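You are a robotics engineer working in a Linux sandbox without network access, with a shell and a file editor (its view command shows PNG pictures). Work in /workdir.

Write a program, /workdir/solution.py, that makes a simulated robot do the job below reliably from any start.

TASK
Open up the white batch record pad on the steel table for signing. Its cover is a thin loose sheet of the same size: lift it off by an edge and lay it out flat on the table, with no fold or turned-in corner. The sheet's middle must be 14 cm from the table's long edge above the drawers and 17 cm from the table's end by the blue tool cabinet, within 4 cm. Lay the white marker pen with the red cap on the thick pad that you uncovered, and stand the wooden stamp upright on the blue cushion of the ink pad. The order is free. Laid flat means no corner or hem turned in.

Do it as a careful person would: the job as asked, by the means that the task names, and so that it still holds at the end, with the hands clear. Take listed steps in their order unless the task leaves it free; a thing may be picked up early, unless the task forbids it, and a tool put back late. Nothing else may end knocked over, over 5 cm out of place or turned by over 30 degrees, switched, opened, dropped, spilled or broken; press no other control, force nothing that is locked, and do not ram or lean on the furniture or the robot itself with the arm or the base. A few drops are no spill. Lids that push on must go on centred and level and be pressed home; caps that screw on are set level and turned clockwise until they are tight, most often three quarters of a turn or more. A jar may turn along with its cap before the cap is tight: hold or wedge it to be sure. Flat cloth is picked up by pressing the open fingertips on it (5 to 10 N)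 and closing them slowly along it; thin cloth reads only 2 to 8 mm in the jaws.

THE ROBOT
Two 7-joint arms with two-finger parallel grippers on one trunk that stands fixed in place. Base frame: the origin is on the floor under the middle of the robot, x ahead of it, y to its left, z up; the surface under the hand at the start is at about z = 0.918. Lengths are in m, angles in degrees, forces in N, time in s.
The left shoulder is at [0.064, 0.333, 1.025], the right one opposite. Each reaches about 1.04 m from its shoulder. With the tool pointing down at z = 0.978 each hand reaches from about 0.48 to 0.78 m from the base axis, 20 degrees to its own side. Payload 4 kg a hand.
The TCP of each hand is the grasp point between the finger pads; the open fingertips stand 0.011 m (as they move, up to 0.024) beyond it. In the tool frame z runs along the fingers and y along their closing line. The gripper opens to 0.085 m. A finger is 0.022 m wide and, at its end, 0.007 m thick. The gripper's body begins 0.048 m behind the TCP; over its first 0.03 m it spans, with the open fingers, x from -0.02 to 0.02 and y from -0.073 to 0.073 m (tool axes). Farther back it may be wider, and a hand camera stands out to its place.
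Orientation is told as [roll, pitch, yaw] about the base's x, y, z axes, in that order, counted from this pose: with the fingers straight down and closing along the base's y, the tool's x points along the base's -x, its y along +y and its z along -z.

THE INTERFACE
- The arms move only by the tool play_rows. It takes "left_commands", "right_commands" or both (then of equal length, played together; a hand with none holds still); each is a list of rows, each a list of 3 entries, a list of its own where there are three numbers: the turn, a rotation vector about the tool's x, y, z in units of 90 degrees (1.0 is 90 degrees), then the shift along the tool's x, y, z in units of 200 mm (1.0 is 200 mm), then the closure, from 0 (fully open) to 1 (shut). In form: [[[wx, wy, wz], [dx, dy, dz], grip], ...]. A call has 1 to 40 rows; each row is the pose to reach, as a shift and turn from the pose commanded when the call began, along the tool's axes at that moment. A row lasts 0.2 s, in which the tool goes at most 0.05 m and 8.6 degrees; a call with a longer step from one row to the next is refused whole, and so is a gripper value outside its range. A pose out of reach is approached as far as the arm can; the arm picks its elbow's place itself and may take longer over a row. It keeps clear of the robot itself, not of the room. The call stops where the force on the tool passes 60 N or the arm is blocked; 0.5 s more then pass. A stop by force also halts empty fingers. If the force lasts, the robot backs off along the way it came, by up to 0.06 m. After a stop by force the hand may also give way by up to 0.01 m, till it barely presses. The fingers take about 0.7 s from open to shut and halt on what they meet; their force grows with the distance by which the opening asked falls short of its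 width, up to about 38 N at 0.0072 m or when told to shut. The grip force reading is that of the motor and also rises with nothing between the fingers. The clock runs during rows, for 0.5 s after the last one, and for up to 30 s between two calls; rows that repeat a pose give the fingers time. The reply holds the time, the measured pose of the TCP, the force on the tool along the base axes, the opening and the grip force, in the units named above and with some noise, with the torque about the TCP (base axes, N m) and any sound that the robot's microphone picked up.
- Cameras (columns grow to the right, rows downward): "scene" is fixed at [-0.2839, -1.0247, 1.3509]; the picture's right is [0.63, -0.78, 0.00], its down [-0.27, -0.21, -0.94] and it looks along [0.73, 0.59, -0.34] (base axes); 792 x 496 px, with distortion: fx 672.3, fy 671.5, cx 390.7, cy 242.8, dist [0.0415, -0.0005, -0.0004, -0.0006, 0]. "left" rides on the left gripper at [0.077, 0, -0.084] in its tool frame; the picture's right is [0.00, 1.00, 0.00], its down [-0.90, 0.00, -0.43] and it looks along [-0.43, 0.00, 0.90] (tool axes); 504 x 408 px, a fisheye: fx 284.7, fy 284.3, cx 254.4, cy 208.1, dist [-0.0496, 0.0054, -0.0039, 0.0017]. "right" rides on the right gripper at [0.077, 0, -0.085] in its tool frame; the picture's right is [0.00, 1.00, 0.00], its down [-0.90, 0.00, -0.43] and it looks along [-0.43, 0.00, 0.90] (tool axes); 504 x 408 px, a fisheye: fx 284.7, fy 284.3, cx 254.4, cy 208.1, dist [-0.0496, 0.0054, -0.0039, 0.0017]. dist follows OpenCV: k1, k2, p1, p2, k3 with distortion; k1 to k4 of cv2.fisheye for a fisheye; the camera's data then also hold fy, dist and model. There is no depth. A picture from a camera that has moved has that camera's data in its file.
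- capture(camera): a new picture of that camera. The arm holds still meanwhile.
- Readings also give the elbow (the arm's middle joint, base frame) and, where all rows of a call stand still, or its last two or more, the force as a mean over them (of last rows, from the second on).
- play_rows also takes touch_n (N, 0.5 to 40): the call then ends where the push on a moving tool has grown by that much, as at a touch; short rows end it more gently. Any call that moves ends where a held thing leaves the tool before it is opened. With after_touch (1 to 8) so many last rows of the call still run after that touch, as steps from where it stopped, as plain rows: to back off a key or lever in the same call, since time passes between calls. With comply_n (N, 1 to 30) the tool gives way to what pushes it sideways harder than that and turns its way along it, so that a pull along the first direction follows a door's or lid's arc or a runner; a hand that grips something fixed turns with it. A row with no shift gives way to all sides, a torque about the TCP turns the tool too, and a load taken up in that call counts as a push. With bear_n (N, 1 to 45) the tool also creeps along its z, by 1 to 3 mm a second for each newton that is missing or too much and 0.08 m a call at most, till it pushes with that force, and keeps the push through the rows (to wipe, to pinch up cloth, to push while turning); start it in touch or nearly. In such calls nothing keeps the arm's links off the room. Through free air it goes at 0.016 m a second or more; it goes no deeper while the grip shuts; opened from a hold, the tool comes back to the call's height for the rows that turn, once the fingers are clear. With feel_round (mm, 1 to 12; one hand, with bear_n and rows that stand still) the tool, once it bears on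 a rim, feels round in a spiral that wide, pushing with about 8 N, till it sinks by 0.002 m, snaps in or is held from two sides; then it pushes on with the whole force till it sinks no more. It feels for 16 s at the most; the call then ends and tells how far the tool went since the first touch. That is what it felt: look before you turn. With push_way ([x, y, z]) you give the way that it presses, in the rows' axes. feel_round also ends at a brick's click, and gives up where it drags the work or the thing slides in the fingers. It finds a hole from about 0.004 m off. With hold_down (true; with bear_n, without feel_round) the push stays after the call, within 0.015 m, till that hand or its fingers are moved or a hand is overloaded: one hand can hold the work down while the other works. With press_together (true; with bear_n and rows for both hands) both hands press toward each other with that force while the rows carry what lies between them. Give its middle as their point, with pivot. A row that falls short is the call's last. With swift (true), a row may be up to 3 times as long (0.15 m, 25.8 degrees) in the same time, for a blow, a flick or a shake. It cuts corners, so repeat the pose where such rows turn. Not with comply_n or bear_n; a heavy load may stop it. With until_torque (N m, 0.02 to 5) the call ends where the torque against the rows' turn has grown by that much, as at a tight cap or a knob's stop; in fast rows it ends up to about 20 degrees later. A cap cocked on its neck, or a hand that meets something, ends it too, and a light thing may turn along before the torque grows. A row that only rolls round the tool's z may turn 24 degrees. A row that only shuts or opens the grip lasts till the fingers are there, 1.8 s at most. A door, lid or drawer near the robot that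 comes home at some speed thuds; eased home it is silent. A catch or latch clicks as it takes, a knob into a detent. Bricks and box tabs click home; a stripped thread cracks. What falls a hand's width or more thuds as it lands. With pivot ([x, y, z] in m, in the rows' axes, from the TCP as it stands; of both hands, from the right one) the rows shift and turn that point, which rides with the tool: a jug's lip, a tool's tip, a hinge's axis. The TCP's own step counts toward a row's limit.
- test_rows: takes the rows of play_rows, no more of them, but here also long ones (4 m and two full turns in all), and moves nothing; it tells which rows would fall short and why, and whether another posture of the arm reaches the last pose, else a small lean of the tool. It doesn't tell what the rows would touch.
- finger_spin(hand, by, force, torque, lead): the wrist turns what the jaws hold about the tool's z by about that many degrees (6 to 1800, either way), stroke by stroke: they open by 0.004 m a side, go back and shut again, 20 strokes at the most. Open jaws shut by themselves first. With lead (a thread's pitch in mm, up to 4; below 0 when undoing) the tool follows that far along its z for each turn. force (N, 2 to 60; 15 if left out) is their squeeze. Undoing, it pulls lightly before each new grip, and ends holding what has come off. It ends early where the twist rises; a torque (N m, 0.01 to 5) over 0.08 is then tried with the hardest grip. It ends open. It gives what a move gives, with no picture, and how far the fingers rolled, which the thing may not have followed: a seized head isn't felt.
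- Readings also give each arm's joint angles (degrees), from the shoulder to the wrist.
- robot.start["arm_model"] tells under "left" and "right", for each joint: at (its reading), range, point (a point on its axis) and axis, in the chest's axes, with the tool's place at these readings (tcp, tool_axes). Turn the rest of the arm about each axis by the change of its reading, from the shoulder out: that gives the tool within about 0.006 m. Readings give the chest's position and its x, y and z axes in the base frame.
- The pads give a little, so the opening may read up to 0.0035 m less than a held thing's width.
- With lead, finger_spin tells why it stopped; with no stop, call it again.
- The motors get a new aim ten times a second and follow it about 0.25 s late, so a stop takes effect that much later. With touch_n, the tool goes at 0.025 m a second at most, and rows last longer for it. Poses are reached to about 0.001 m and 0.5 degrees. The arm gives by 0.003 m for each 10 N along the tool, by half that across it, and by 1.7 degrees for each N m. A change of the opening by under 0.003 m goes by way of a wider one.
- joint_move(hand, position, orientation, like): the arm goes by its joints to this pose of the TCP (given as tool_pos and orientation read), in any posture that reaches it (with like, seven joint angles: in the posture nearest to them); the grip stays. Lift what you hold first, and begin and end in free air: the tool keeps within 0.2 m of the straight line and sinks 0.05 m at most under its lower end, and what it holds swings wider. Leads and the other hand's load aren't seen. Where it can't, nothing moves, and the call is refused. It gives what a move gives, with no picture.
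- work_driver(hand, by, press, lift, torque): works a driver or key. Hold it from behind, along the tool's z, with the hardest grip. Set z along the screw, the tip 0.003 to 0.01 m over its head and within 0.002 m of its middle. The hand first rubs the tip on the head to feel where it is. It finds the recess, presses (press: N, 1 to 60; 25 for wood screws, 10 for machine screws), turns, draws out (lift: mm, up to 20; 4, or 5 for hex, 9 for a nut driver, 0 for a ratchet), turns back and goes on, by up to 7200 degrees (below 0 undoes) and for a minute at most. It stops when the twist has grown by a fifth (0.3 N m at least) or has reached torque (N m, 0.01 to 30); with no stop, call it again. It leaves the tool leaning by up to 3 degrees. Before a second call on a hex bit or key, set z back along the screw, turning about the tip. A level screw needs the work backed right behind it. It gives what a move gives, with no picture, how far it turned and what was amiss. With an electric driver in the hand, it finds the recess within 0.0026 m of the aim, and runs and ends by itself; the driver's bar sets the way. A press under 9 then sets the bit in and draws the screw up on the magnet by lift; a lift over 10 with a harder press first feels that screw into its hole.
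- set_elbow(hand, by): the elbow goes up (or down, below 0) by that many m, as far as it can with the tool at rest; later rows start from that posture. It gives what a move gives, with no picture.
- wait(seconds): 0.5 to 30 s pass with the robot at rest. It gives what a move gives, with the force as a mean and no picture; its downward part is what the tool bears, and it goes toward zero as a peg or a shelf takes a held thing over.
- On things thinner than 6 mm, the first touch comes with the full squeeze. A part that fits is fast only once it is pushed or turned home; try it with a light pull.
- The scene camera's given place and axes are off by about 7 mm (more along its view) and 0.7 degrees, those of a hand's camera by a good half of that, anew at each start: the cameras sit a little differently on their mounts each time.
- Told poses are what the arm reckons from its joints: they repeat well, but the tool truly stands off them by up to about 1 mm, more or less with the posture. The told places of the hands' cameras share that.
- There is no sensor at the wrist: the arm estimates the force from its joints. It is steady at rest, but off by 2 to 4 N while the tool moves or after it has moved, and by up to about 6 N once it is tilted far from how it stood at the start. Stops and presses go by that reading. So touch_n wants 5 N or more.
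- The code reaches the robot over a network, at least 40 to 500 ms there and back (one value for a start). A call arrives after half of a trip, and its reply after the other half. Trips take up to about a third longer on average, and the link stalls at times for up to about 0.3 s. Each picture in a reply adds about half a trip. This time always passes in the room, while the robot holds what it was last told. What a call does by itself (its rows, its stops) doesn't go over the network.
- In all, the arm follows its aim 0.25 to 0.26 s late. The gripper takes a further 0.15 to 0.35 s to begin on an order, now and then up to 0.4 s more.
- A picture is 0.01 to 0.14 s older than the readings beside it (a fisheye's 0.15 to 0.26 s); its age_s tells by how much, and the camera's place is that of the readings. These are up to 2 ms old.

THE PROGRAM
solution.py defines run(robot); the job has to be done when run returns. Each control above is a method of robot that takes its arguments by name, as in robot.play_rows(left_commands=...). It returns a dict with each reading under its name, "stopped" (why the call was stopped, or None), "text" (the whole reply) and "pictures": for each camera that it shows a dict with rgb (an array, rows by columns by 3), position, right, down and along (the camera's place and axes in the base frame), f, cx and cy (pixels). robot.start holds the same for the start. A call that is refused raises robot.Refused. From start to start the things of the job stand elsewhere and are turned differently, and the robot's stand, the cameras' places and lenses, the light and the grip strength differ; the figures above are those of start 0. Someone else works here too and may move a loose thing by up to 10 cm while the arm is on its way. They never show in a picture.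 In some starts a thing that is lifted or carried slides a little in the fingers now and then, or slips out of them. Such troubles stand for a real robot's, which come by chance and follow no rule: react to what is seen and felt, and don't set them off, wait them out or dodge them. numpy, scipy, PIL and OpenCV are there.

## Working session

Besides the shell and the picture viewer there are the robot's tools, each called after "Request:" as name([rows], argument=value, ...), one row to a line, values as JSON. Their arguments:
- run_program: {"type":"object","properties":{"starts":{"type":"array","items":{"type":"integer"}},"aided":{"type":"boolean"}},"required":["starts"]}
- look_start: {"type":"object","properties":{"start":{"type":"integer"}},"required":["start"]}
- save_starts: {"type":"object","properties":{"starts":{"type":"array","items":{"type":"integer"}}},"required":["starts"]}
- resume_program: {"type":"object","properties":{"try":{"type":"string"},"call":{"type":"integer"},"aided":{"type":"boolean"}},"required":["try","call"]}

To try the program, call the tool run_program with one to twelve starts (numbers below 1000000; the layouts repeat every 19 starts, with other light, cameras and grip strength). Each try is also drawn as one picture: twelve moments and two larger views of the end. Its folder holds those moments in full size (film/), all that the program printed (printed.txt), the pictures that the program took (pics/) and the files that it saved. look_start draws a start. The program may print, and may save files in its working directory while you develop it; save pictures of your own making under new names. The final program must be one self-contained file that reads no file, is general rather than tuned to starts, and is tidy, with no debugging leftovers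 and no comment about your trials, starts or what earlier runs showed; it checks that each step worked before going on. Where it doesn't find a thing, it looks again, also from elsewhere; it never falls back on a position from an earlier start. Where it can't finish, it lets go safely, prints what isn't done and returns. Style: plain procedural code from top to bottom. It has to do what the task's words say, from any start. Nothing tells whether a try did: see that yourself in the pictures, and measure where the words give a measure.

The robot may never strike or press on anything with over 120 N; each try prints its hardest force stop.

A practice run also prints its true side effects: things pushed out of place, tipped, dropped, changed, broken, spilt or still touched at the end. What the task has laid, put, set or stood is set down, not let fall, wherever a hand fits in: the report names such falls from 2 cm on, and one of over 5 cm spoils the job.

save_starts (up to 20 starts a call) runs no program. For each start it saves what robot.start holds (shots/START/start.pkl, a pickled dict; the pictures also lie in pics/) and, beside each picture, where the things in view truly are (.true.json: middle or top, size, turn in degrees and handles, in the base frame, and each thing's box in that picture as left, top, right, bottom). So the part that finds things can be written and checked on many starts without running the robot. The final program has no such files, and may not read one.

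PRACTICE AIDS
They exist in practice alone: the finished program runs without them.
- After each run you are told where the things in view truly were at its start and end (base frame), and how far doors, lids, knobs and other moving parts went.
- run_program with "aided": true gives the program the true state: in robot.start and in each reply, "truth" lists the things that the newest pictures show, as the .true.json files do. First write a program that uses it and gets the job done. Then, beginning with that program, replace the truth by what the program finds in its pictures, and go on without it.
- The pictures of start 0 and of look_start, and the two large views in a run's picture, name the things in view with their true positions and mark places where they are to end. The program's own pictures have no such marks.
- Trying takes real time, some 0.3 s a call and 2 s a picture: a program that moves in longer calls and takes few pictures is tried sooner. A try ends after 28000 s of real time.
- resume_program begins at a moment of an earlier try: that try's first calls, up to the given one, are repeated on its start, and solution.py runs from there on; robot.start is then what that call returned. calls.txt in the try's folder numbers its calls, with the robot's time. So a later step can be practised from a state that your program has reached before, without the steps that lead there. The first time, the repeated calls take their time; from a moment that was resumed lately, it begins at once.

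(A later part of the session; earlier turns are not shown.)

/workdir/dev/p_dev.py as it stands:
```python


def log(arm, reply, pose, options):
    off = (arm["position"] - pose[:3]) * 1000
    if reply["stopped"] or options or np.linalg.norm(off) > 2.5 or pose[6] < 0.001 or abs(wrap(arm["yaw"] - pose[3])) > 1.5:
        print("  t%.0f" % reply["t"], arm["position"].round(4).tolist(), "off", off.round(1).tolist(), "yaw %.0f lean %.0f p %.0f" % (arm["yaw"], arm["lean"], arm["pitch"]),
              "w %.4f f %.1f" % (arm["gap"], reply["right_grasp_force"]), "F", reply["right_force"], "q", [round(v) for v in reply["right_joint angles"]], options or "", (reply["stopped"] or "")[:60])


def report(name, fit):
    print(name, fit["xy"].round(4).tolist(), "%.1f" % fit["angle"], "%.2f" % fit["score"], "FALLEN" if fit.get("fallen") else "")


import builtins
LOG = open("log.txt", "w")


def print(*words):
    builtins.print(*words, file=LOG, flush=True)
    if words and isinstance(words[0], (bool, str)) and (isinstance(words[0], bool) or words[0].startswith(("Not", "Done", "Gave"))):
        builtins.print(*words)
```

Request:
run_program(starts=[110,111,112,113,114,115,116,117,118])

```text
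start 110: the program ran to its end; ended at 207 s after 108 calls; force stops 0; side effects: none; picture: runs/037_start110/film.png
truly, at the start (base frame, m): batch record sheet middle [0.42, -0.58, 0.925], its own corners [[0.368, -0.506, 0.925], [0.368, -0.654, 0.925], [0.473, -0.654, 0.925], [0.473, -0.506, 0.925]], 100% lying open; steel table top [0.52, -0.07, 0.918], turned 0.0 degrees; marker pen middle [0.371, -0.431, 0.927], turned -153.0 degrees; batch record pad middle [0.42, -0.58, 0.921], turned 90.0 degrees; rubber stamp middle [0.628, -0.178, 0.957], turned 132.0 degrees; ink pad top [0.472, -0.113, 0.932], turned -32.0 degrees; gold cap middle [0.61, -0.09, 1.007], turned -103.0 degrees; ink pad middle [0.491, -0.082, 0.926], turned -32.0 degrees; gold cap middle [0.621, 0.03, 1.007], turned -75.0 degrees; sample bottle middle [0.61, -0.09, 0.964], turned -103.0 degrees; reject bottle middle [0.621, 0.03, 0.964], turned -75.0 degrees; gold cap middle [0.709, -0.021, 1.007], turned -75.0 degrees; gold cap middle [0.63, 0.159, 1.007], turned -99.0 degrees; sample bottle middle [0.709, -0.021, 0.964], turned -75.0 degrees; start button middle [0.607, -0.465, 0.982], slid to -0.0 (shut 0.0, open 0.004); white bottle middle [0.63, 0.159, 0.964], turned -99.0 degrees
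truly, at the end (base frame, m): batch record sheet middle [0.418, -0.797, 0.919], its own corners [[0.366, -0.722, 0.921], [0.365, -0.87, 0.922], [0.47, -0.871, 0.918], [0.471, -0.723, 0.918]], 100% lying open; steel table top [0.52, -0.07, 0.918], turned 0.0 degrees; marker pen middle [0.417, -0.576, 0.934], turned -90.0 degrees; batch record pad middle [0.42, -0.58, 0.921], turned 90.0 degrees; rubber stamp middle [0.471, -0.113, 0.971], turned 147.0 degrees; ink pad top [0.472, -0.113, 0.932], turned -32.0 degrees; jog button middle [0.607, -0.595, 0.982], slid to -0.0 (shut 0.0, open 0.004); stop button middle [0.607, -0.53, 0.982], slid to -0.0 (shut 0.0, open 0.004); counter reset button middle [0.607, -0.66, 0.982], slid to -0.0 (shut 0.0, open 0.004); start button middle [0.607, -0.465, 0.982], slid to -0.0 (shut 0.0, open 0.004); carton belt switch middle [0.609, -0.72, 0.986], turned to 0.0 degrees (shut 0.0, open 90.0); direction switch middle [0.695, -0.565, 0.986], turned to 0.0 degrees (shut 0.0, open 90.0); speed dial middle [0.695, -0.475, 0.986], turned to 45.0 degrees (shut 0.0, open 90.0); gold cap middle [0.612, 0.271, 1.007], turned -114.0 degrees; emergency stop middle [0.619, -0.84, 1.005], slid to 0.0 (shut 0.0, open 0.008); gold cap middle [0.596, 0.421, 1.011], turned -89.0 degrees
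truly, parts that move: start button slides from 0 (shut) to 4 (open) mm: -0 at the start, -0 to -0 on the way, -0 at the end; stop button slides from 0 (shut) to 4 (open) mm: -0 at the start, -0 to -0 on the way, -0 at the end; jog button slides from 0 (shut) to 4 (open) mm: -0 at the start, -0 to -0 on the way, -0 at the end; speed dial turns from 0 (shut) to 90 (open) degrees: 45 at the start, 45 to 45 on the way, 45 at the end; direction switch turns from 0 (shut) to 90 (open) degrees: 0 at the start, 0 to 0 on the way, 0 at the end; counter reset button slides from 0 (shut) to 4 (open) mm: -0 at the start, -0 to -0 on the way, -0 at the end; carton belt switch turns from 0 (shut) to 90 (open) degrees: 0 at the start, 0 to 0 on the way, 0 at the end; emergency stop slides from 0 (shut) to 8 (open) mm: 0 at the start, 0 to 0 on the way, 0 at the end
Done: the cover lies flat in its place
Done: the stamp stands on the cushion
Done: the marker lies on the open pad

start 111: the program ran to its end; ended at 235 s after 124 calls; force stops 0; side effects: none; picture: runs/037_start111/film.png
truly, at the start (base frame, m): batch record sheet middle [0.37, -0.58, 0.925], its own corners [[0.318, -0.506, 0.925], [0.318, -0.654, 0.925], [0.423, -0.654, 0.925], [0.423, -0.506, 0.925]], 100% lying open; steel table top [0.47, -0.07, 0.918], turned 0.0 degrees; marker pen middle [0.346, -0.404, 0.927], turned -58.0 degrees; batch record pad middle [0.37, -0.58, 0.921], turned 90.0 degrees; rubber stamp middle [0.659, -0.358, 0.957], turned 60.0 degrees; ink pad top [0.387, -0.157, 0.932], turned 48.0 degrees; gold cap middle [0.56, -0.09, 1.007], turned -103.0 degrees; gold cap middle [0.571, 0.03, 1.007], turned -75.0 degrees; sample bottle middle [0.56, -0.09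, 0.964], turned -103.0 degrees; reject bottle middle [0.571, 0.03, 0.964], turned -75.0 degrees; ink pad middle [0.36, -0.133, 0.926], turned 48.0 degrees; gold cap middle [0.659, -0.021, 1.007], turned -75.0 degrees; sample bottle middle [0.659, -0.021, 0.964], turned -75.0 degrees; gold cap middle [0.58, 0.159, 1.007], turned -99.0 degrees; gold cap middle [0.671, 0.109, 1.007], turned -108.0 degrees; white bottle middle [0.58, 0.159, 0.964], turned -99.0 degrees
truly, at the end (base frame, m): batch record sheet middle [0.371, -0.8, 0.918], its own corners [[0.32, -0.725, 0.918], [0.317, -0.873, 0.918], [0.422, -0.876, 0.918], [0.425, -0.728, 0.918]], 100% lying open; steel table top [0.47, -0.07, 0.918], turned 0.0 degrees; marker pen middle [0.369, -0.584, 0.935], turned -90.0 degrees; batch record pad middle [0.37, -0.58, 0.921], turned 90.0 degrees; rubber stamp middle [0.388, -0.156, 0.971], turned 47.0 degrees; ink pad top [0.387, -0.157, 0.932], turned 48.0 degrees; jog button middle [0.557, -0.595, 0.982], slid to -0.0 (shut 0.0, open 0.004); stop button middle [0.557, -0.53, 0.982], slid to -0.0 (shut 0.0, open 0.004); counter reset button middle [0.557, -0.66, 0.982], slid to -0.0 (shut 0.0, open 0.004); start button middle [0.557, -0.465, 0.982], slid to -0.0 (shut 0.0, open 0.004); carton belt switch middle [0.559, -0.72, 0.986], turned to 0.0 degrees (shut 0.0, open 90.0); direction switch middle [0.645, -0.565, 0.986], turned to 0.0 degrees (shut 0.0, open 90.0); gold cap middle [0.562, 0.271, 1.007], turned -114.0 degrees; speed dial middle [0.645, -0.475, 0.986], turned to 45.0 degrees (shut 0.0, open 90.0); gold cap middle [0.546, 0.421, 1.011], turned -89.0 degrees; emergency stop middle [0.569, -0.84, 1.005], slid to 0.0 (shut 0.0, open 0.008)
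truly, parts that move: start button slides from 0 (shut) to 4 (open) mm: -0 at the start, -0 to -0 on the way, -0 at the end; stop button slides from 0 (shut) to 4 (open) mm: -0 at the start, -0 to -0 on the way, -0 at the end; jog button slides from 0 (shut) to 4 (open) mm: -0 at the start, -0 to -0 on the way, -0 at the end; speed dial turns from 0 (shut) to 90 (open) degrees: 45 at the start, 45 to 45 on the way, 45 at the end; direction switch turns from 0 (shut) to 90 (open) degrees: 0 at the start, 0 to 0 on the way, 0 at the end; counter reset button slides from 0 (shut) to 4 (open) mm: -0 at the start, -0 to -0 on the way, -0 at the end; carton belt switch turns from 0 (shut) to 90 (open) degrees: 0 at the start, 0 to 0 on the way, 0 at the end; emergency stop slides from 0 (shut) to 8 (open) mm: 0 at the start, 0 to 0 on the way, 0 at the end
Done: the cover lies flat in its place
Done: the stamp stands on the cushion
Done: the marker lies on the open pad

start 112: the program ran to its end; ended at 240 s after 109 calls; force stops 0; side effects: none; picture: runs/037_start112/film.png
truly, at the start (base frame, m): batch record sheet middle [0.37, -0.58, 0.925], its own corners [[0.318, -0.506, 0.925], [0.318, -0.654, 0.925], [0.423, -0.654, 0.925], [0.423, -0.506, 0.925]], 100% lying open; steel table top [0.47, -0.07, 0.918], turned 0.0 degrees; marker pen middle [0.474, -0.402, 0.927], turned 59.0 degrees; batch record pad middle [0.37, -0.58, 0.921], turned 90.0 degrees; rubber stamp middle [0.595, -0.188, 0.957], turned 115.0 degrees; ink pad top [0.392, -0.14, 0.932], turned 81.0 degrees; gold cap middle [0.56, -0.09, 1.007], turned -103.0 degrees; gold cap middle [0.571, 0.03, 1.007], turned -75.0 degrees; start button middle [0.557, -0.465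, 0.982], slid to -0.0 (shut 0.0, open 0.004); sample bottle middle [0.56, -0.09, 0.964], turned -103.0 degrees; reject bottle middle [0.571, 0.03, 0.964], turned -75.0 degrees; stop button middle [0.557, -0.53, 0.982], slid to -0.0 (shut 0.0, open 0.004); gold cap middle [0.659, -0.021, 1.007], turned -75.0 degrees; gold cap middle [0.58, 0.159, 1.007], turned -99.0 degrees; ink pad middle [0.356, -0.134, 0.926], turned 81.0 degrees; jog button middle [0.557, -0.595, 0.982], slid to -0.0 (shut 0.0, open 0.004)
truly, at the end (base frame, m): batch record sheet middle [0.366, -0.797, 0.919], its own corners [[0.315, -0.721, 0.918], [0.311, -0.869, 0.923], [0.416, -0.872, 0.918], [0.42, -0.724, 0.918]], 100% lying open; steel table top [0.47, -0.07, 0.918], turned 0.0 degrees; marker pen middle [0.369, -0.58, 0.934], turned 90.0 degrees; batch record pad middle [0.37, -0.58, 0.921], turned 90.0 degrees; rubber stamp middle [0.391, -0.141, 0.971], turned 81.0 degrees; ink pad top [0.392, -0.14, 0.932], turned 81.0 degrees; jog button middle [0.557, -0.595, 0.982], slid to -0.0 (shut 0.0, open 0.004); stop button middle [0.557, -0.53, 0.982], slid to -0.0 (shut 0.0, open 0.004); counter reset button middle [0.557, -0.66, 0.982], slid to -0.0 (shut 0.0, open 0.004); start button middle [0.557, -0.465, 0.982], slid to -0.0 (shut 0.0, open 0.004); carton belt switch middle [0.559, -0.72, 0.986], turned to 0.0 degrees (shut 0.0, open 90.0); direction switch middle [0.645, -0.565, 0.986], turned to 0.0 degrees (shut 0.0, open 90.0); gold cap middle [0.562, 0.271, 1.007], turned -114.0 degrees; gold cap middle [0.546, 0.421, 1.011], turned -89.0 degrees; speed dial middle [0.645, -0.475, 0.986], turned to 45.0 degrees (shut 0.0, open 90.0); emergency stop middle [0.569, -0.84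, 1.005], slid to 0.0 (shut 0.0, open 0.008)
truly, parts that move: start button slides from 0 (shut) to 4 (open) mm: -0 at the start, -0 to -0 on the way, -0 at the end; stop button slides from 0 (shut) to 4 (open) mm: -0 at the start, -0 to -0 on the way, -0 at the end; jog button slides from 0 (shut) to 4 (open) mm: -0 at the start, -0 to -0 on the way, -0 at the end; speed dial turns from 0 (shut) to 90 (open) degrees: 45 at the start, 45 to 45 on the way, 45 at the end; direction switch turns from 0 (shut) to 90 (open) degrees: 0 at the start, 0 to 0 on the way, 0 at the end; counter reset button slides from 0 (shut) to 4 (open) mm: -0 at the start, -0 to -0 on the way, -0 at the end; carton belt switch turns from 0 (shut) to 90 (open) degrees: 0 at the start, 0 to 0 on the way, 0 at the end; emergency stop slides from 0 (shut) to 8 (open) mm: 0 at the start, 0 to 0 on the way, 0 at the end
Done: the cover lies flat in its place
Done: the stamp stands on the cushion
Done: the marker lies on the open pad

start 113: the program ran to its end; ended at 209 s after 109 calls; force stops 0; side effects: none; picture: runs/037_start113/film.png
truly, at the start (base frame, m): batch record sheet middle [0.37, -0.58, 0.925], its own corners [[0.318, -0.506, 0.925], [0.318, -0.654, 0.925], [0.423, -0.654, 0.925], [0.423, -0.506, 0.925]], 100% lying open; steel table top [0.47, -0.07, 0.918], turned 0.0 degrees; marker pen middle [0.275, -0.414, 0.927], turned -127.0 degrees; batch record pad middle [0.37, -0.58, 0.921], turned 90.0 degrees; rubber stamp middle [0.6, -0.324, 0.957], turned -147.0 degrees; ink pad top [0.321, -0.268, 0.932], turned -22.0 degrees; gold cap middle [0.56, -0.09, 1.007], turned -103.0 degrees; stop button middle [0.557, -0.53, 0.982], slid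 to -0.0 (shut 0.0, open 0.004); start button middle [0.557, -0.465, 0.982], slid to -0.0 (shut 0.0, open 0.004); jog button middle [0.557, -0.595, 0.982], slid to -0.0 (shut 0.0, open 0.004); gold cap middle [0.571, 0.03, 1.007], turned -75.0 degrees; sample bottle middle [0.56, -0.09, 0.964], turned -103.0 degrees; counter reset button middle [0.557, -0.66, 0.982], slid to -0.0 (shut 0.0, open 0.004); reject bottle middle [0.571, 0.03, 0.964], turned -75.0 degrees; ink pad middle [0.335, -0.234, 0.926], turned -22.0 degrees; carton belt switch middle [0.559, -0.72, 0.986], turned to 0.0 degrees (shut 0.0, open 90.0)
truly, at the end (base frame, m): batch record sheet middle [0.369, -0.798, 0.919], its own corners [[0.318, -0.723, 0.918], [0.315, -0.871, 0.924], [0.42, -0.873, 0.919], [0.423, -0.725, 0.918]], 100% lying open; steel table top [0.47, -0.07, 0.918], turned 0.0 degrees; marker pen middle [0.37, -0.578, 0.934], turned -90.0 degrees; batch record pad middle [0.37, -0.58, 0.921], turned 90.0 degrees; rubber stamp middle [0.324, -0.27, 0.971], turned 162.0 degrees; ink pad top [0.321, -0.268, 0.932], turned -22.0 degrees; jog button middle [0.557, -0.595, 0.982], slid to -0.0 (shut 0.0, open 0.004); stop button middle [0.557, -0.53, 0.982], slid to -0.0 (shut 0.0, open 0.004); counter reset button middle [0.557, -0.66, 0.982], slid to -0.0 (shut 0.0, open 0.004); start button middle [0.557, -0.465, 0.982], slid to -0.0 (shut 0.0, open 0.004); carton belt switch middle [0.559, -0.72, 0.986], turned to 0.0 degrees (shut 0.0, open 90.0); direction switch middle [0.645, -0.565, 0.986], turned to 0.0 degrees (shut 0.0, open 90.0); gold cap middle [0.562, 0.271, 1.007], turned -114.0 degrees; speed dial middle [0.645, -0.475, 0.986], turned to 45.0 degrees (shut 0.0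, open 90.0); gold cap middle [0.546, 0.421, 1.011], turned -89.0 degrees; emergency stop middle [0.569, -0.84, 1.005], slid to 0.0 (shut 0.0, open 0.008)
truly, parts that move: stop button slides from 0 (shut) to 4 (open) mm: -0 at the start, -0 to -0 on the way, -0 at the end; start button slides from 0 (shut) to 4 (open) mm: -0 at the start, -0 to -0 on the way, -0 at the end; jog button slides from 0 (shut) to 4 (open) mm: -0 at the start, -0 to -0 on the way, -0 at the end; counter reset button slides from 0 (shut) to 4 (open) mm: -0 at the start, -0 to -0 on the way, -0 at the end; carton belt switch turns from 0 (shut) to 90 (open) degrees: 0 at the start, 0 to 0 on the way, 0 at the end; direction switch turns from 0 (shut) to 90 (open) degrees: 0 at the start, 0 to 0 on the way, 0 at the end; speed dial turns from 0 (shut) to 90 (open) degrees: 45 at the start, 45 to 45 on the way, 45 at the end; emergency stop slides from 0 (shut) to 8 (open) mm: 0 at the start, 0 to 0 on the way, 0 at the end
Done: the cover lies flat in its place
Done: the stamp stands on the cushion
Done: the marker lies on the open pad

start 114: the program ran to its end; ended at 205 s after 115 calls; force stops 0; side effects: none; picture: runs/037_start114/film.png
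truly, at the start (base frame, m): batch record sheet middle [0.37, -0.58, 0.925], its own corners [[0.318, -0.506, 0.925], [0.318, -0.654, 0.925], [0.423, -0.654, 0.925], [0.423, -0.506, 0.925]], 100% lying open; steel table top [0.47, -0.07, 0.918], turned 0.0 degrees; marker pen middle [0.315, -0.45, 0.927], turned -155.0 degrees; batch record pad middle [0.37, -0.58, 0.921], turned 90.0 degrees; rubber stamp middle [0.538, -0.203, 0.957], turned -113.0 degrees; ink pad top [0.407, -0.275, 0.932], turned 14.0 degrees; gold cap middle [0.56, -0.09, 1.007], turned -103.0 degrees; gold cap middle [0.571, 0.03, 1.007], turned -75.0 degrees; sample bottle middle [0.56, -0.09, 0.964], turned -103.0 degrees; reject bottle middle [0.571, 0.03, 0.964], turned -75.0 degrees; ink pad middle [0.398, -0.24, 0.926], turned 14.0 degrees; gold cap middle [0.659, -0.021, 1.007], turned -75.0 degrees; gold cap middle [0.58, 0.159, 1.007], turned -99.0 degrees; start button middle [0.557, -0.465, 0.982], slid to -0.0 (shut 0.0, open 0.004); sample bottle middle [0.659, -0.021, 0.964], turned -75.0 degrees; stop button middle [0.557, -0.53, 0.982], slid to -0.0 (shut 0.0, open 0.004)
truly, at the end (base frame, m): batch record sheet middle [0.368, -0.8, 0.918], its own corners [[0.317, -0.725, 0.918], [0.315, -0.873, 0.918], [0.42, -0.874, 0.918], [0.422, -0.726, 0.918]], 100% lying open; steel table top [0.47, -0.07, 0.918], turned 0.0 degrees; marker pen middle [0.369, -0.575, 0.934], turned -91.0 degrees; batch record pad middle [0.37, -0.58, 0.921], turned 90.0 degrees; rubber stamp middle [0.408, -0.274, 0.971], turned -163.0 degrees; ink pad top [0.407, -0.275, 0.932], turned 15.0 degrees; jog button middle [0.557, -0.595, 0.982], slid to -0.0 (shut 0.0, open 0.004); stop button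 middle [0.557, -0.53, 0.982], slid to -0.0 (shut 0.0, open 0.004); counter reset button middle [0.557, -0.66, 0.982], slid to -0.0 (shut 0.0, open 0.004); start button middle [0.557, -0.465, 0.982], slid to -0.0 (shut 0.0, open 0.004); carton belt switch middle [0.559, -0.72, 0.986], turned to 0.0 degrees (shut 0.0, open 90.0); direction switch middle [0.645, -0.565, 0.986], turned to 0.0 degrees (shut 0.0, open 90.0); gold cap middle [0.562, 0.271, 1.007], turned -114.0 degrees; speed dial middle [0.645, -0.475, 0.986], turned to 45.0 degrees (shut 0.0, open 90.0); gold cap middle [0.546, 0.421, 1.011], turned -89.0 degrees; right table drawer middle [0.382, -0.5, 0.761], slid to 0.0 (shut 0.0, open 0.3)
truly, parts that move: start button slides from 0 (shut) to 4 (open) mm: -0 at the start, -0 to -0 on the way, -0 at the end; stop button slides from 0 (shut) to 4 (open) mm: -0 at the start, -0 to -0 on the way, -0 at the end; speed dial turns from 0 (shut) to 90 (open) degrees: 45 at the start, 45 to 45 on the way, 45 at the end; jog button slides from 0 (shut) to 4 (open) mm: -0 at the start, -0 to -0 on the way, -0 at the end; direction switch turns from 0 (shut) to 90 (open) degrees: 0 at the start, 0 to 0 on the way, 0 at the end; counter reset button slides from 0 (shut) to 4 (open) mm: -0 at the start, -0 to -0 on the way, -0 at the end; carton belt switch turns from 0 (shut) to 90 (open) degrees: 0 at the start, 0 to 0 on the way, 0 at the end; emergency stop slides from 0 (shut) to 8 (open) mm: 0 at the start, 0 to 0 on the way, 0 at the end
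Done: the cover lies flat in its place
Done: the stamp stands on the cushion
Done: the marker lies on the open pad

start 115: the program ran to its end; ended at 197 s after 110 calls; force stops 0; side effects: none; picture: runs/037_start115/film.png
truly, at the start (base frame, m): batch record sheet middle [0.42, -0.58, 0.925], its own corners [[0.368, -0.506, 0.925], [0.368, -0.654, 0.925], [0.473, -0.654, 0.925], [0.473, -0.506, 0.925]], 100% lying open; steel table top [0.52, -0.07, 0.918], turned 0.0 degrees; marker pen middle [0.546, -0.369, 0.927], turned -150.0 degrees; batch record pad middle [0.42, -0.58, 0.921], turned 90.0 degrees; rubber stamp middle [0.338, -0.332, 0.957], turned 102.0 degrees; ink pad top [0.397, -0.222, 0.932], turned -89.0 degrees; gold cap middle [0.61, -0.09, 1.007], turned -103.0 degrees; ink pad middle [0.433, -0.221, 0.926], turned -89.0 degrees; gold cap middle [0.621, 0.03, 1.007], turned -75.0 degrees; sample bottle middle [0.61, -0.09, 0.964], turned -103.0 degrees; reject bottle middle [0.621, 0.03, 0.964], turned -75.0 degrees; start button middle [0.607, -0.465, 0.982], slid to -0.0 (shut 0.0, open 0.004); gold cap middle [0.63, 0.159, 1.007], turned -99.0 degrees; stop button middle [0.607, -0.53, 0.982], slid to -0.0 (shut 0.0, open 0.004); gold cap middle [0.709, -0.021, 1.007], turned -75.0 degrees; white bottle middle [0.63, 0.159, 0.964], turned -99.0 degrees
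truly, at the end (base frame, m): batch record sheet middle [0.423, -0.797, 0.918], its own corners [[0.371, -0.723, 0.918], [0.37, -0.871, 0.918], [0.475, -0.872, 0.918], [0.476, -0.724, 0.918]], 100% lying open; steel table top [0.52, -0.07, 0.918], turned 0.0 degrees; marker pen middle [0.419, -0.577, 0.934], turned -90.0 degrees; batch record pad middle [0.42, -0.58, 0.921], turned 90.0 degrees; rubber stamp middle [0.397, -0.222, 0.971], turned 91.0 degrees; ink pad top [0.397, -0.221, 0.932], turned -89.0 degrees; jog button middle [0.607, -0.595, 0.982], slid to -0.0 (shut 0.0, open 0.004); stop button middle [0.607, -0.53, 0.982], slid to -0.0 (shut 0.0, open 0.004); counter reset button middle [0.607, -0.66, 0.982], slid to -0.0 (shut 0.0, open 0.004); start button middle [0.607, -0.465, 0.982], slid to -0.0 (shut 0.0, open 0.004); carton belt switch middle [0.609, -0.72, 0.986], turned to 0.0 degrees (shut 0.0, open 90.0); direction switch middle [0.695, -0.565, 0.986], turned to 0.0 degrees (shut 0.0, open 90.0); speed dial middle [0.695, -0.475, 0.986], turned to 45.0 degrees (shut 0.0, open 90.0); gold cap middle [0.612, 0.271, 1.007], turned -114.0 degrees; right table drawer middle [0.432, -0.5, 0.761], slid to 0.0 (shut 0.0, open 0.3); emergency stop middle [0.619, -0.84, 1.005], slid to 0.0 (shut 0.0, open 0.008)
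truly, parts that move: start button slides from 0 (shut) to 4 (open) mm: -0 at the start, -0 to -0 on the way, -0 at the end; stop button slides from 0 (shut) to 4 (open) mm: -0 at the start, -0 to -0 on the way, -0 at the end; jog button slides from 0 (shut) to 4 (open) mm: -0 at the start, -0 to -0 on the way, -0 at the end; speed dial turns from 0 (shut) to 90 (open) degrees: 45 at the start, 45 to 45 on the way, 45 at the end; direction switch turns from 0 (shut) to 90 (open) degrees: 0 at the start, 0 to 0 on the way, 0 at the end; counter reset button slides from 0 (shut) to 4 (open) mm: -0 at the start, -0 to -0 on the way, -0 at the end; carton belt switch turns from 0 (shut) to 90 (open) degrees: 0 at the start, 0 to 0 on the way, 0 at the end; emergency stop slides from 0 (shut) to 8 (open) mm: 0 at the start, 0 to 0 on the way, 0 at the end
Done: the cover lies flat in its place
Done: the stamp stands on the cushion
Done: the marker lies on the open pad

start 116: the program ran to its end; ended at 255 s after 126 calls; force stops 0; side effects: none; picture: runs/037_start116/film.png
truly, at the start (base frame, m): batch record sheet middle [0.37, -0.63, 0.925], its own corners [[0.318, -0.556, 0.925], [0.318, -0.704, 0.925], [0.423, -0.704, 0.925], [0.423, -0.556, 0.925]], 100% lying open; steel table top [0.47, -0.12, 0.918], turned 0.0 degrees; marker pen middle [0.296, -0.513, 0.927], turned -15.0 degrees; batch record pad middle [0.37, -0.63, 0.921], turned 90.0 degrees; rubber stamp middle [0.504, -0.265, 0.957], turned -138.0 degrees; ink pad top [0.316, -0.382, 0.932], turned -89.0 degrees; gold cap middle [0.571, -0.02, 1.007], turned -75.0 degrees; gold cap middle [0.56, -0.14, 1.007], turned -103.0 degrees; reject bottle middle [0.571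, -0.02, 0.964], turned -75.0 degrees; gold cap middle [0.58, 0.109, 1.007], turned -99.0 degrees; sample bottle middle [0.56, -0.14, 0.964], turned -103.0 degrees; ink pad middle [0.352, -0.381, 0.926], turned -89.0 degrees; white bottle middle [0.58, 0.109, 0.964], turned -99.0 degrees; gold cap middle [0.659, -0.071, 1.007], turned -75.0 degrees; gold cap middle [0.562, 0.221, 1.007], turned -114.0 degrees; start button middle [0.557, -0.515, 0.982], slid to -0.0 (shut 0.0, open 0.004)
truly, at the end (base frame, m): batch record sheet middle [0.372, -0.846, 0.918], its own corners [[0.32, -0.772, 0.918], [0.319, -0.919, 0.918], [0.424, -0.921, 0.918], [0.425, -0.773, 0.918]], 100% lying open; steel table top [0.47, -0.12, 0.918], turned 0.0 degrees; marker pen middle [0.369, -0.63, 0.934], turned -90.0 degrees; batch record pad middle [0.37, -0.63, 0.921], turned 90.0 degrees; rubber stamp middle [0.318, -0.383, 0.971], turned -88.0 degrees; ink pad top [0.316, -0.382, 0.932], turned -89.0 degrees; jog button middle [0.557, -0.645, 0.982], slid to -0.0 (shut 0.0, open 0.004); stop button middle [0.557, -0.58, 0.982], slid to -0.0 (shut 0.0, open 0.004); counter reset button middle [0.557, -0.71, 0.982], slid to -0.0 (shut 0.0, open 0.004); start button middle [0.557, -0.515, 0.982], slid to -0.0 (shut 0.0, open 0.004); carton belt switch middle [0.559, -0.77, 0.986], turned to 0.0 degrees (shut 0.0, open 90.0); direction switch middle [0.645, -0.615, 0.986], turned to 0.0 degrees (shut 0.0, open 90.0); gold cap middle [0.546, 0.371, 1.011], turned -89.0 degrees; ink pad middle [0.352, -0.381, 0.926], turned -89.0 degrees; speed dial middle [0.645, -0.525, 0.986], turned to 45.0 degrees (shut 0.0, open 90.0); gold cap middle [0.562, 0.221, 1.007], turned -114.0 degrees
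truly, parts that move: start button slides from 0 (shut) to 4 (open) mm: -0 at the start, -0 to -0 on the way, -0 at the end; stop button slides from 0 (shut) to 4 (open) mm: -0 at the start, -0 to -0 on the way, -0 at the end; speed dial turns from 0 (shut) to 90 (open) degrees: 45 at the start, 45 to 45 on the way, 45 at the end; jog button slides from 0 (shut) to 4 (open) mm: -0 at the start, -0 to -0 on the way, -0 at the end; direction switch turns from 0 (shut) to 90 (open) degrees: 0 at the start, 0 to 0 on the way, 0 at the end; counter reset button slides from 0 (shut) to 4 (open) mm: -0 at the start, -0 to -0 on the way, -0 at the end; carton belt switch turns from 0 (shut) to 90 (open) degrees: 0 at the start, 0 to 0 on the way, 0 at the end; emergency stop slides from 0 (shut) to 8 (open) mm: 0 at the start, 0 to 0 on the way, 0 at the end
Done: the cover lies flat in its place
Done: the stamp stands on the cushion
Done: the marker lies on the open pad

start 117: the program ran to its end; ended at 251 s after 109 calls; force stops 0; side effects: none; picture: runs/037_start117/film.png
truly, at the start (base frame, m): batch record sheet middle [0.42, -0.58, 0.925], its own corners [[0.368, -0.506, 0.925], [0.368, -0.654, 0.925], [0.473, -0.654, 0.925], [0.473, -0.506, 0.925]], 100% lying open; steel table top [0.52, -0.07, 0.918], turned 0.0 degrees; marker pen middle [0.491, -0.463, 0.927], turned -174.0 degrees; batch record pad middle [0.42, -0.58, 0.921], turned 90.0 degrees; rubber stamp middle [0.47, -0.381, 0.957], turned 43.0 degrees; ink pad top [0.339, -0.225, 0.932], turned -67.0 degrees; ink pad middle [0.372, -0.211, 0.926], turned -67.0 degrees; gold cap middle [0.61, -0.09, 1.007], turned -103.0 degrees; start button middle [0.607,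 -0.465, 0.982], slid to -0.0 (shut 0.0, open 0.004); stop button middle [0.607, -0.53, 0.982], slid to -0.0 (shut 0.0, open 0.004); gold cap middle [0.621, 0.03, 1.007], turned -75.0 degrees; sample bottle middle [0.61, -0.09, 0.964], turned -103.0 degrees; jog button middle [0.607, -0.595, 0.982], slid to -0.0 (shut 0.0, open 0.004); reject bottle middle [0.621, 0.03, 0.964], turned -75.0 degrees; counter reset button middle [0.607, -0.66, 0.982], slid to -0.0 (shut 0.0, open 0.004); speed dial middle [0.695, -0.475, 0.986], turned to 45.0 degrees (shut 0.0, open 90.0)
truly, at the end (base frame, m): batch record sheet middle [0.425, -0.798, 0.918], its own corners [[0.373, -0.723, 0.918], [0.372, -0.871, 0.918], [0.477, -0.872, 0.918], [0.478, -0.724, 0.918]], 100% lying open; steel table top [0.52, -0.07, 0.918], turned 0.0 degrees; marker pen middle [0.421, -0.577, 0.934], turned -90.0 degrees; batch record pad middle [0.42, -0.58, 0.921], turned 90.0 degrees; rubber stamp middle [0.341, -0.224, 0.971], turned 113.0 degrees; ink pad top [0.339, -0.225, 0.932], turned -67.0 degrees; jog button middle [0.607, -0.595, 0.982], slid to -0.0 (shut 0.0, open 0.004); stop button middle [0.607, -0.53, 0.982], slid to -0.0 (shut 0.0, open 0.004); counter reset button middle [0.607, -0.66, 0.982], slid to -0.0 (shut 0.0, open 0.004); start button middle [0.607, -0.465, 0.982], slid to -0.0 (shut 0.0, open 0.004); carton belt switch middle [0.609, -0.72, 0.986], turned to 0.0 degrees (shut 0.0, open 90.0); direction switch middle [0.695, -0.565, 0.986], turned to 0.0 degrees (shut 0.0, open 90.0); speed dial middle [0.695, -0.475, 0.986], turned to 45.0 degrees (shut 0.0, open 90.0); gold cap middle [0.612, 0.271, 1.007], turned -114.0 degrees; right table drawer middle [0.432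, -0.5, 0.761], slid to 0.0 (shut 0.0, open 0.3); emergency stop middle [0.619, -0.84, 1.005], slid to 0.0 (shut 0.0, open 0.008)
truly, parts that move: start button slides from 0 (shut) to 4 (open) mm: -0 at the start, -0 to -0 on the way, -0 at the end; stop button slides from 0 (shut) to 4 (open) mm: -0 at the start, -0 to -0 on the way, -0 at the end; jog button slides from 0 (shut) to 4 (open) mm: -0 at the start, -0 to -0 on the way, -0 at the end; counter reset button slides from 0 (shut) to 4 (open) mm: -0 at the start, -0 to -0 on the way, -0 at the end; speed dial turns from 0 (shut) to 90 (open) degrees: 45 at the start, 45 to 45 on the way, 45 at the end; direction switch turns from 0 (shut) to 90 (open) degrees: 0 at the start, 0 to 0 on the way, 0 at the end; carton belt switch turns from 0 (shut) to 90 (open) degrees: 0 at the start, 0 to 0 on the way, 0 at the end; emergency stop slides from 0 (shut) to 8 (open) mm: 0 at the start, 0 to 0 on the way, 0 at the end
Done: the cover lies flat in its place
Done: the stamp stands on the cushion
Done: the marker lies on the open pad

start 118: the program ran to its end; ended at 206 s after 109 calls; force stops 0; side effects: none; picture: runs/037_start118/film.png
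truly, at the start (base frame, m): batch record sheet middle [0.42, -0.58, 0.925], its own corners [[0.368, -0.506, 0.925], [0.368, -0.654, 0.925], [0.473, -0.654, 0.925], [0.473, -0.506, 0.925]], 100% lying open; steel table top [0.52, -0.07, 0.918], turned 0.0 degrees; marker pen middle [0.319, -0.434, 0.927], turned -79.0 degrees; batch record pad middle [0.42, -0.58, 0.921], turned 90.0 degrees; rubber stamp middle [0.701, -0.293, 0.957], turned -163.0 degrees; ink pad top [0.45, -0.251, 0.932], turned -11.0 degrees; start button middle [0.607, -0.465, 0.982], slid to -0.0 (shut 0.0, open 0.004); stop button middle [0.607, -0.53, 0.982], slid to -0.0 (shut 0.0, open 0.004); gold cap middle [0.61, -0.09, 1.007], turned -103.0 degrees; jog button middle [0.607, -0.595, 0.982], slid to -0.0 (shut 0.0, open 0.004); ink pad middle [0.457, -0.215, 0.926], turned -11.0 degrees; gold cap middle [0.621, 0.03, 1.007], turned -75.0 degrees; sample bottle middle [0.61, -0.09, 0.964], turned -103.0 degrees; counter reset button middle [0.607, -0.66, 0.982], slid to -0.0 (shut 0.0, open 0.004); speed dial middle [0.695, -0.475, 0.986], turned to 45.0 degrees (shut 0.0, open 90.0); reject bottle middle [0.621, 0.03, 0.964], turned -75.0 degrees
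truly, at the end (base frame, m): batch record sheet middle [0.424, -0.801, 0.919], its own corners [[0.374, -0.726, 0.918], [0.37, -0.873, 0.924], [0.474, -0.877, 0.919], [0.478, -0.729, 0.918]], 100% lying open; steel table top [0.52, -0.07, 0.918], turned 0.0 degrees; marker pen middle [0.42, -0.581, 0.934], turned -90.0 degrees; batch record pad middle [0.42, -0.58, 0.921], turned 90.0 degrees; rubber stamp middle [0.451, -0.251, 0.971], turned 170.0 degrees; ink pad top [0.45, -0.251, 0.932], turned -11.0 degrees; jog button middle [0.607, -0.595, 0.982], slid to -0.0 (shut 0.0, open 0.004); stop button middle [0.607, -0.53, 0.982], slid to -0.0 (shut 0.0, open 0.004); counter reset button middle [0.607, -0.66, 0.982], slid to -0.0 (shut 0.0, open 0.004); start button middle [0.607, -0.465, 0.982], slid to -0.0 (shut 0.0, open 0.004); carton belt switch middle [0.609, -0.72, 0.986], turned to 0.0 degrees (shut 0.0, open 90.0); direction switch middle [0.695, -0.565, 0.986], turned to 0.0 degrees (shut 0.0, open 90.0); speed dial middle [0.695, -0.475, 0.986], turned to 45.0 degrees (shut 0.0, open 90.0); gold cap middle [0.612, 0.271, 1.007], turned -114.0 degrees; right table drawer middle [0.432, -0.5, 0.761], slid to 0.0 (shut 0.0, open 0.3); emergency stop middle [0.619, -0.84, 1.005], slid to 0.0 (shut 0.0, open 0.008)
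truly, parts that move: start button slides from 0 (shut) to 4 (open) mm: -0 at the start, -0 to -0 on the way, -0 at the end; stop button slides from 0 (shut) to 4 (open) mm: -0 at the start, -0 to -0 on the way, -0 at the end; jog button slides from 0 (shut) to 4 (open) mm: -0 at the start, -0 to -0 on the way, -0 at the end; counter reset button slides from 0 (shut) to 4 (open) mm: -0 at the start, -0 to -0 on the way, -0 at the end; speed dial turns from 0 (shut) to 90 (open) degrees: 45 at the start, 45 to 45 on the way, 45 at the end; direction switch turns from 0 (shut) to 90 (open) degrees: 0 at the start, 0 to 0 on the way, 0 at the end; carton belt switch turns from 0 (shut) to 90 (open) degrees: 0 at the start, 0 to 0 on the way, 0 at the end; emergency stop slides from 0 (shut) to 8 (open) mm: 0 at the start, 0 to 0 on the way, 0 at the end
Done: the cover lies flat in its place
Done: the stamp stands on the cushion
Done: the marker lies on the open pad
```

```bash
cd /workdir; ls runs | tail -20; wc -l dev/p_*.py; cat dev/build.sh
```

```text
033_start102
033_start103
033_start104
033_start105
033_start106
033_start107
033_start108
033_start109
034_start106
035_start106
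036_start106
037_start110
037_start111
037_start112
037_start113
037_start114
037_start115
037_start116
037_start117
037_start118
   21 dev/p_dev.py
   37 dev/p_head.py
  394 dev/p_job.py
  361 dev/p_job_026.py
  113 dev/p_move.py
  326 dev/p_see.py
 1252 total
#!/bin/bash
# build.sh [final]
cd /workdir
if [ "$1" = final ]; then cat dev/p_head.py dev/p_see.py dev/p_move.py dev/p_job.py | grep -v '# DEV$' > solution.py
else cat dev/p_head.py dev/p_see.py dev/p_dev.py dev/p_move.py dev/p_job.py > solution.py; fi
python3 -c "import ast;ast.parse(open('/workdir/solution.py').read())" && wc -l solution.py
```

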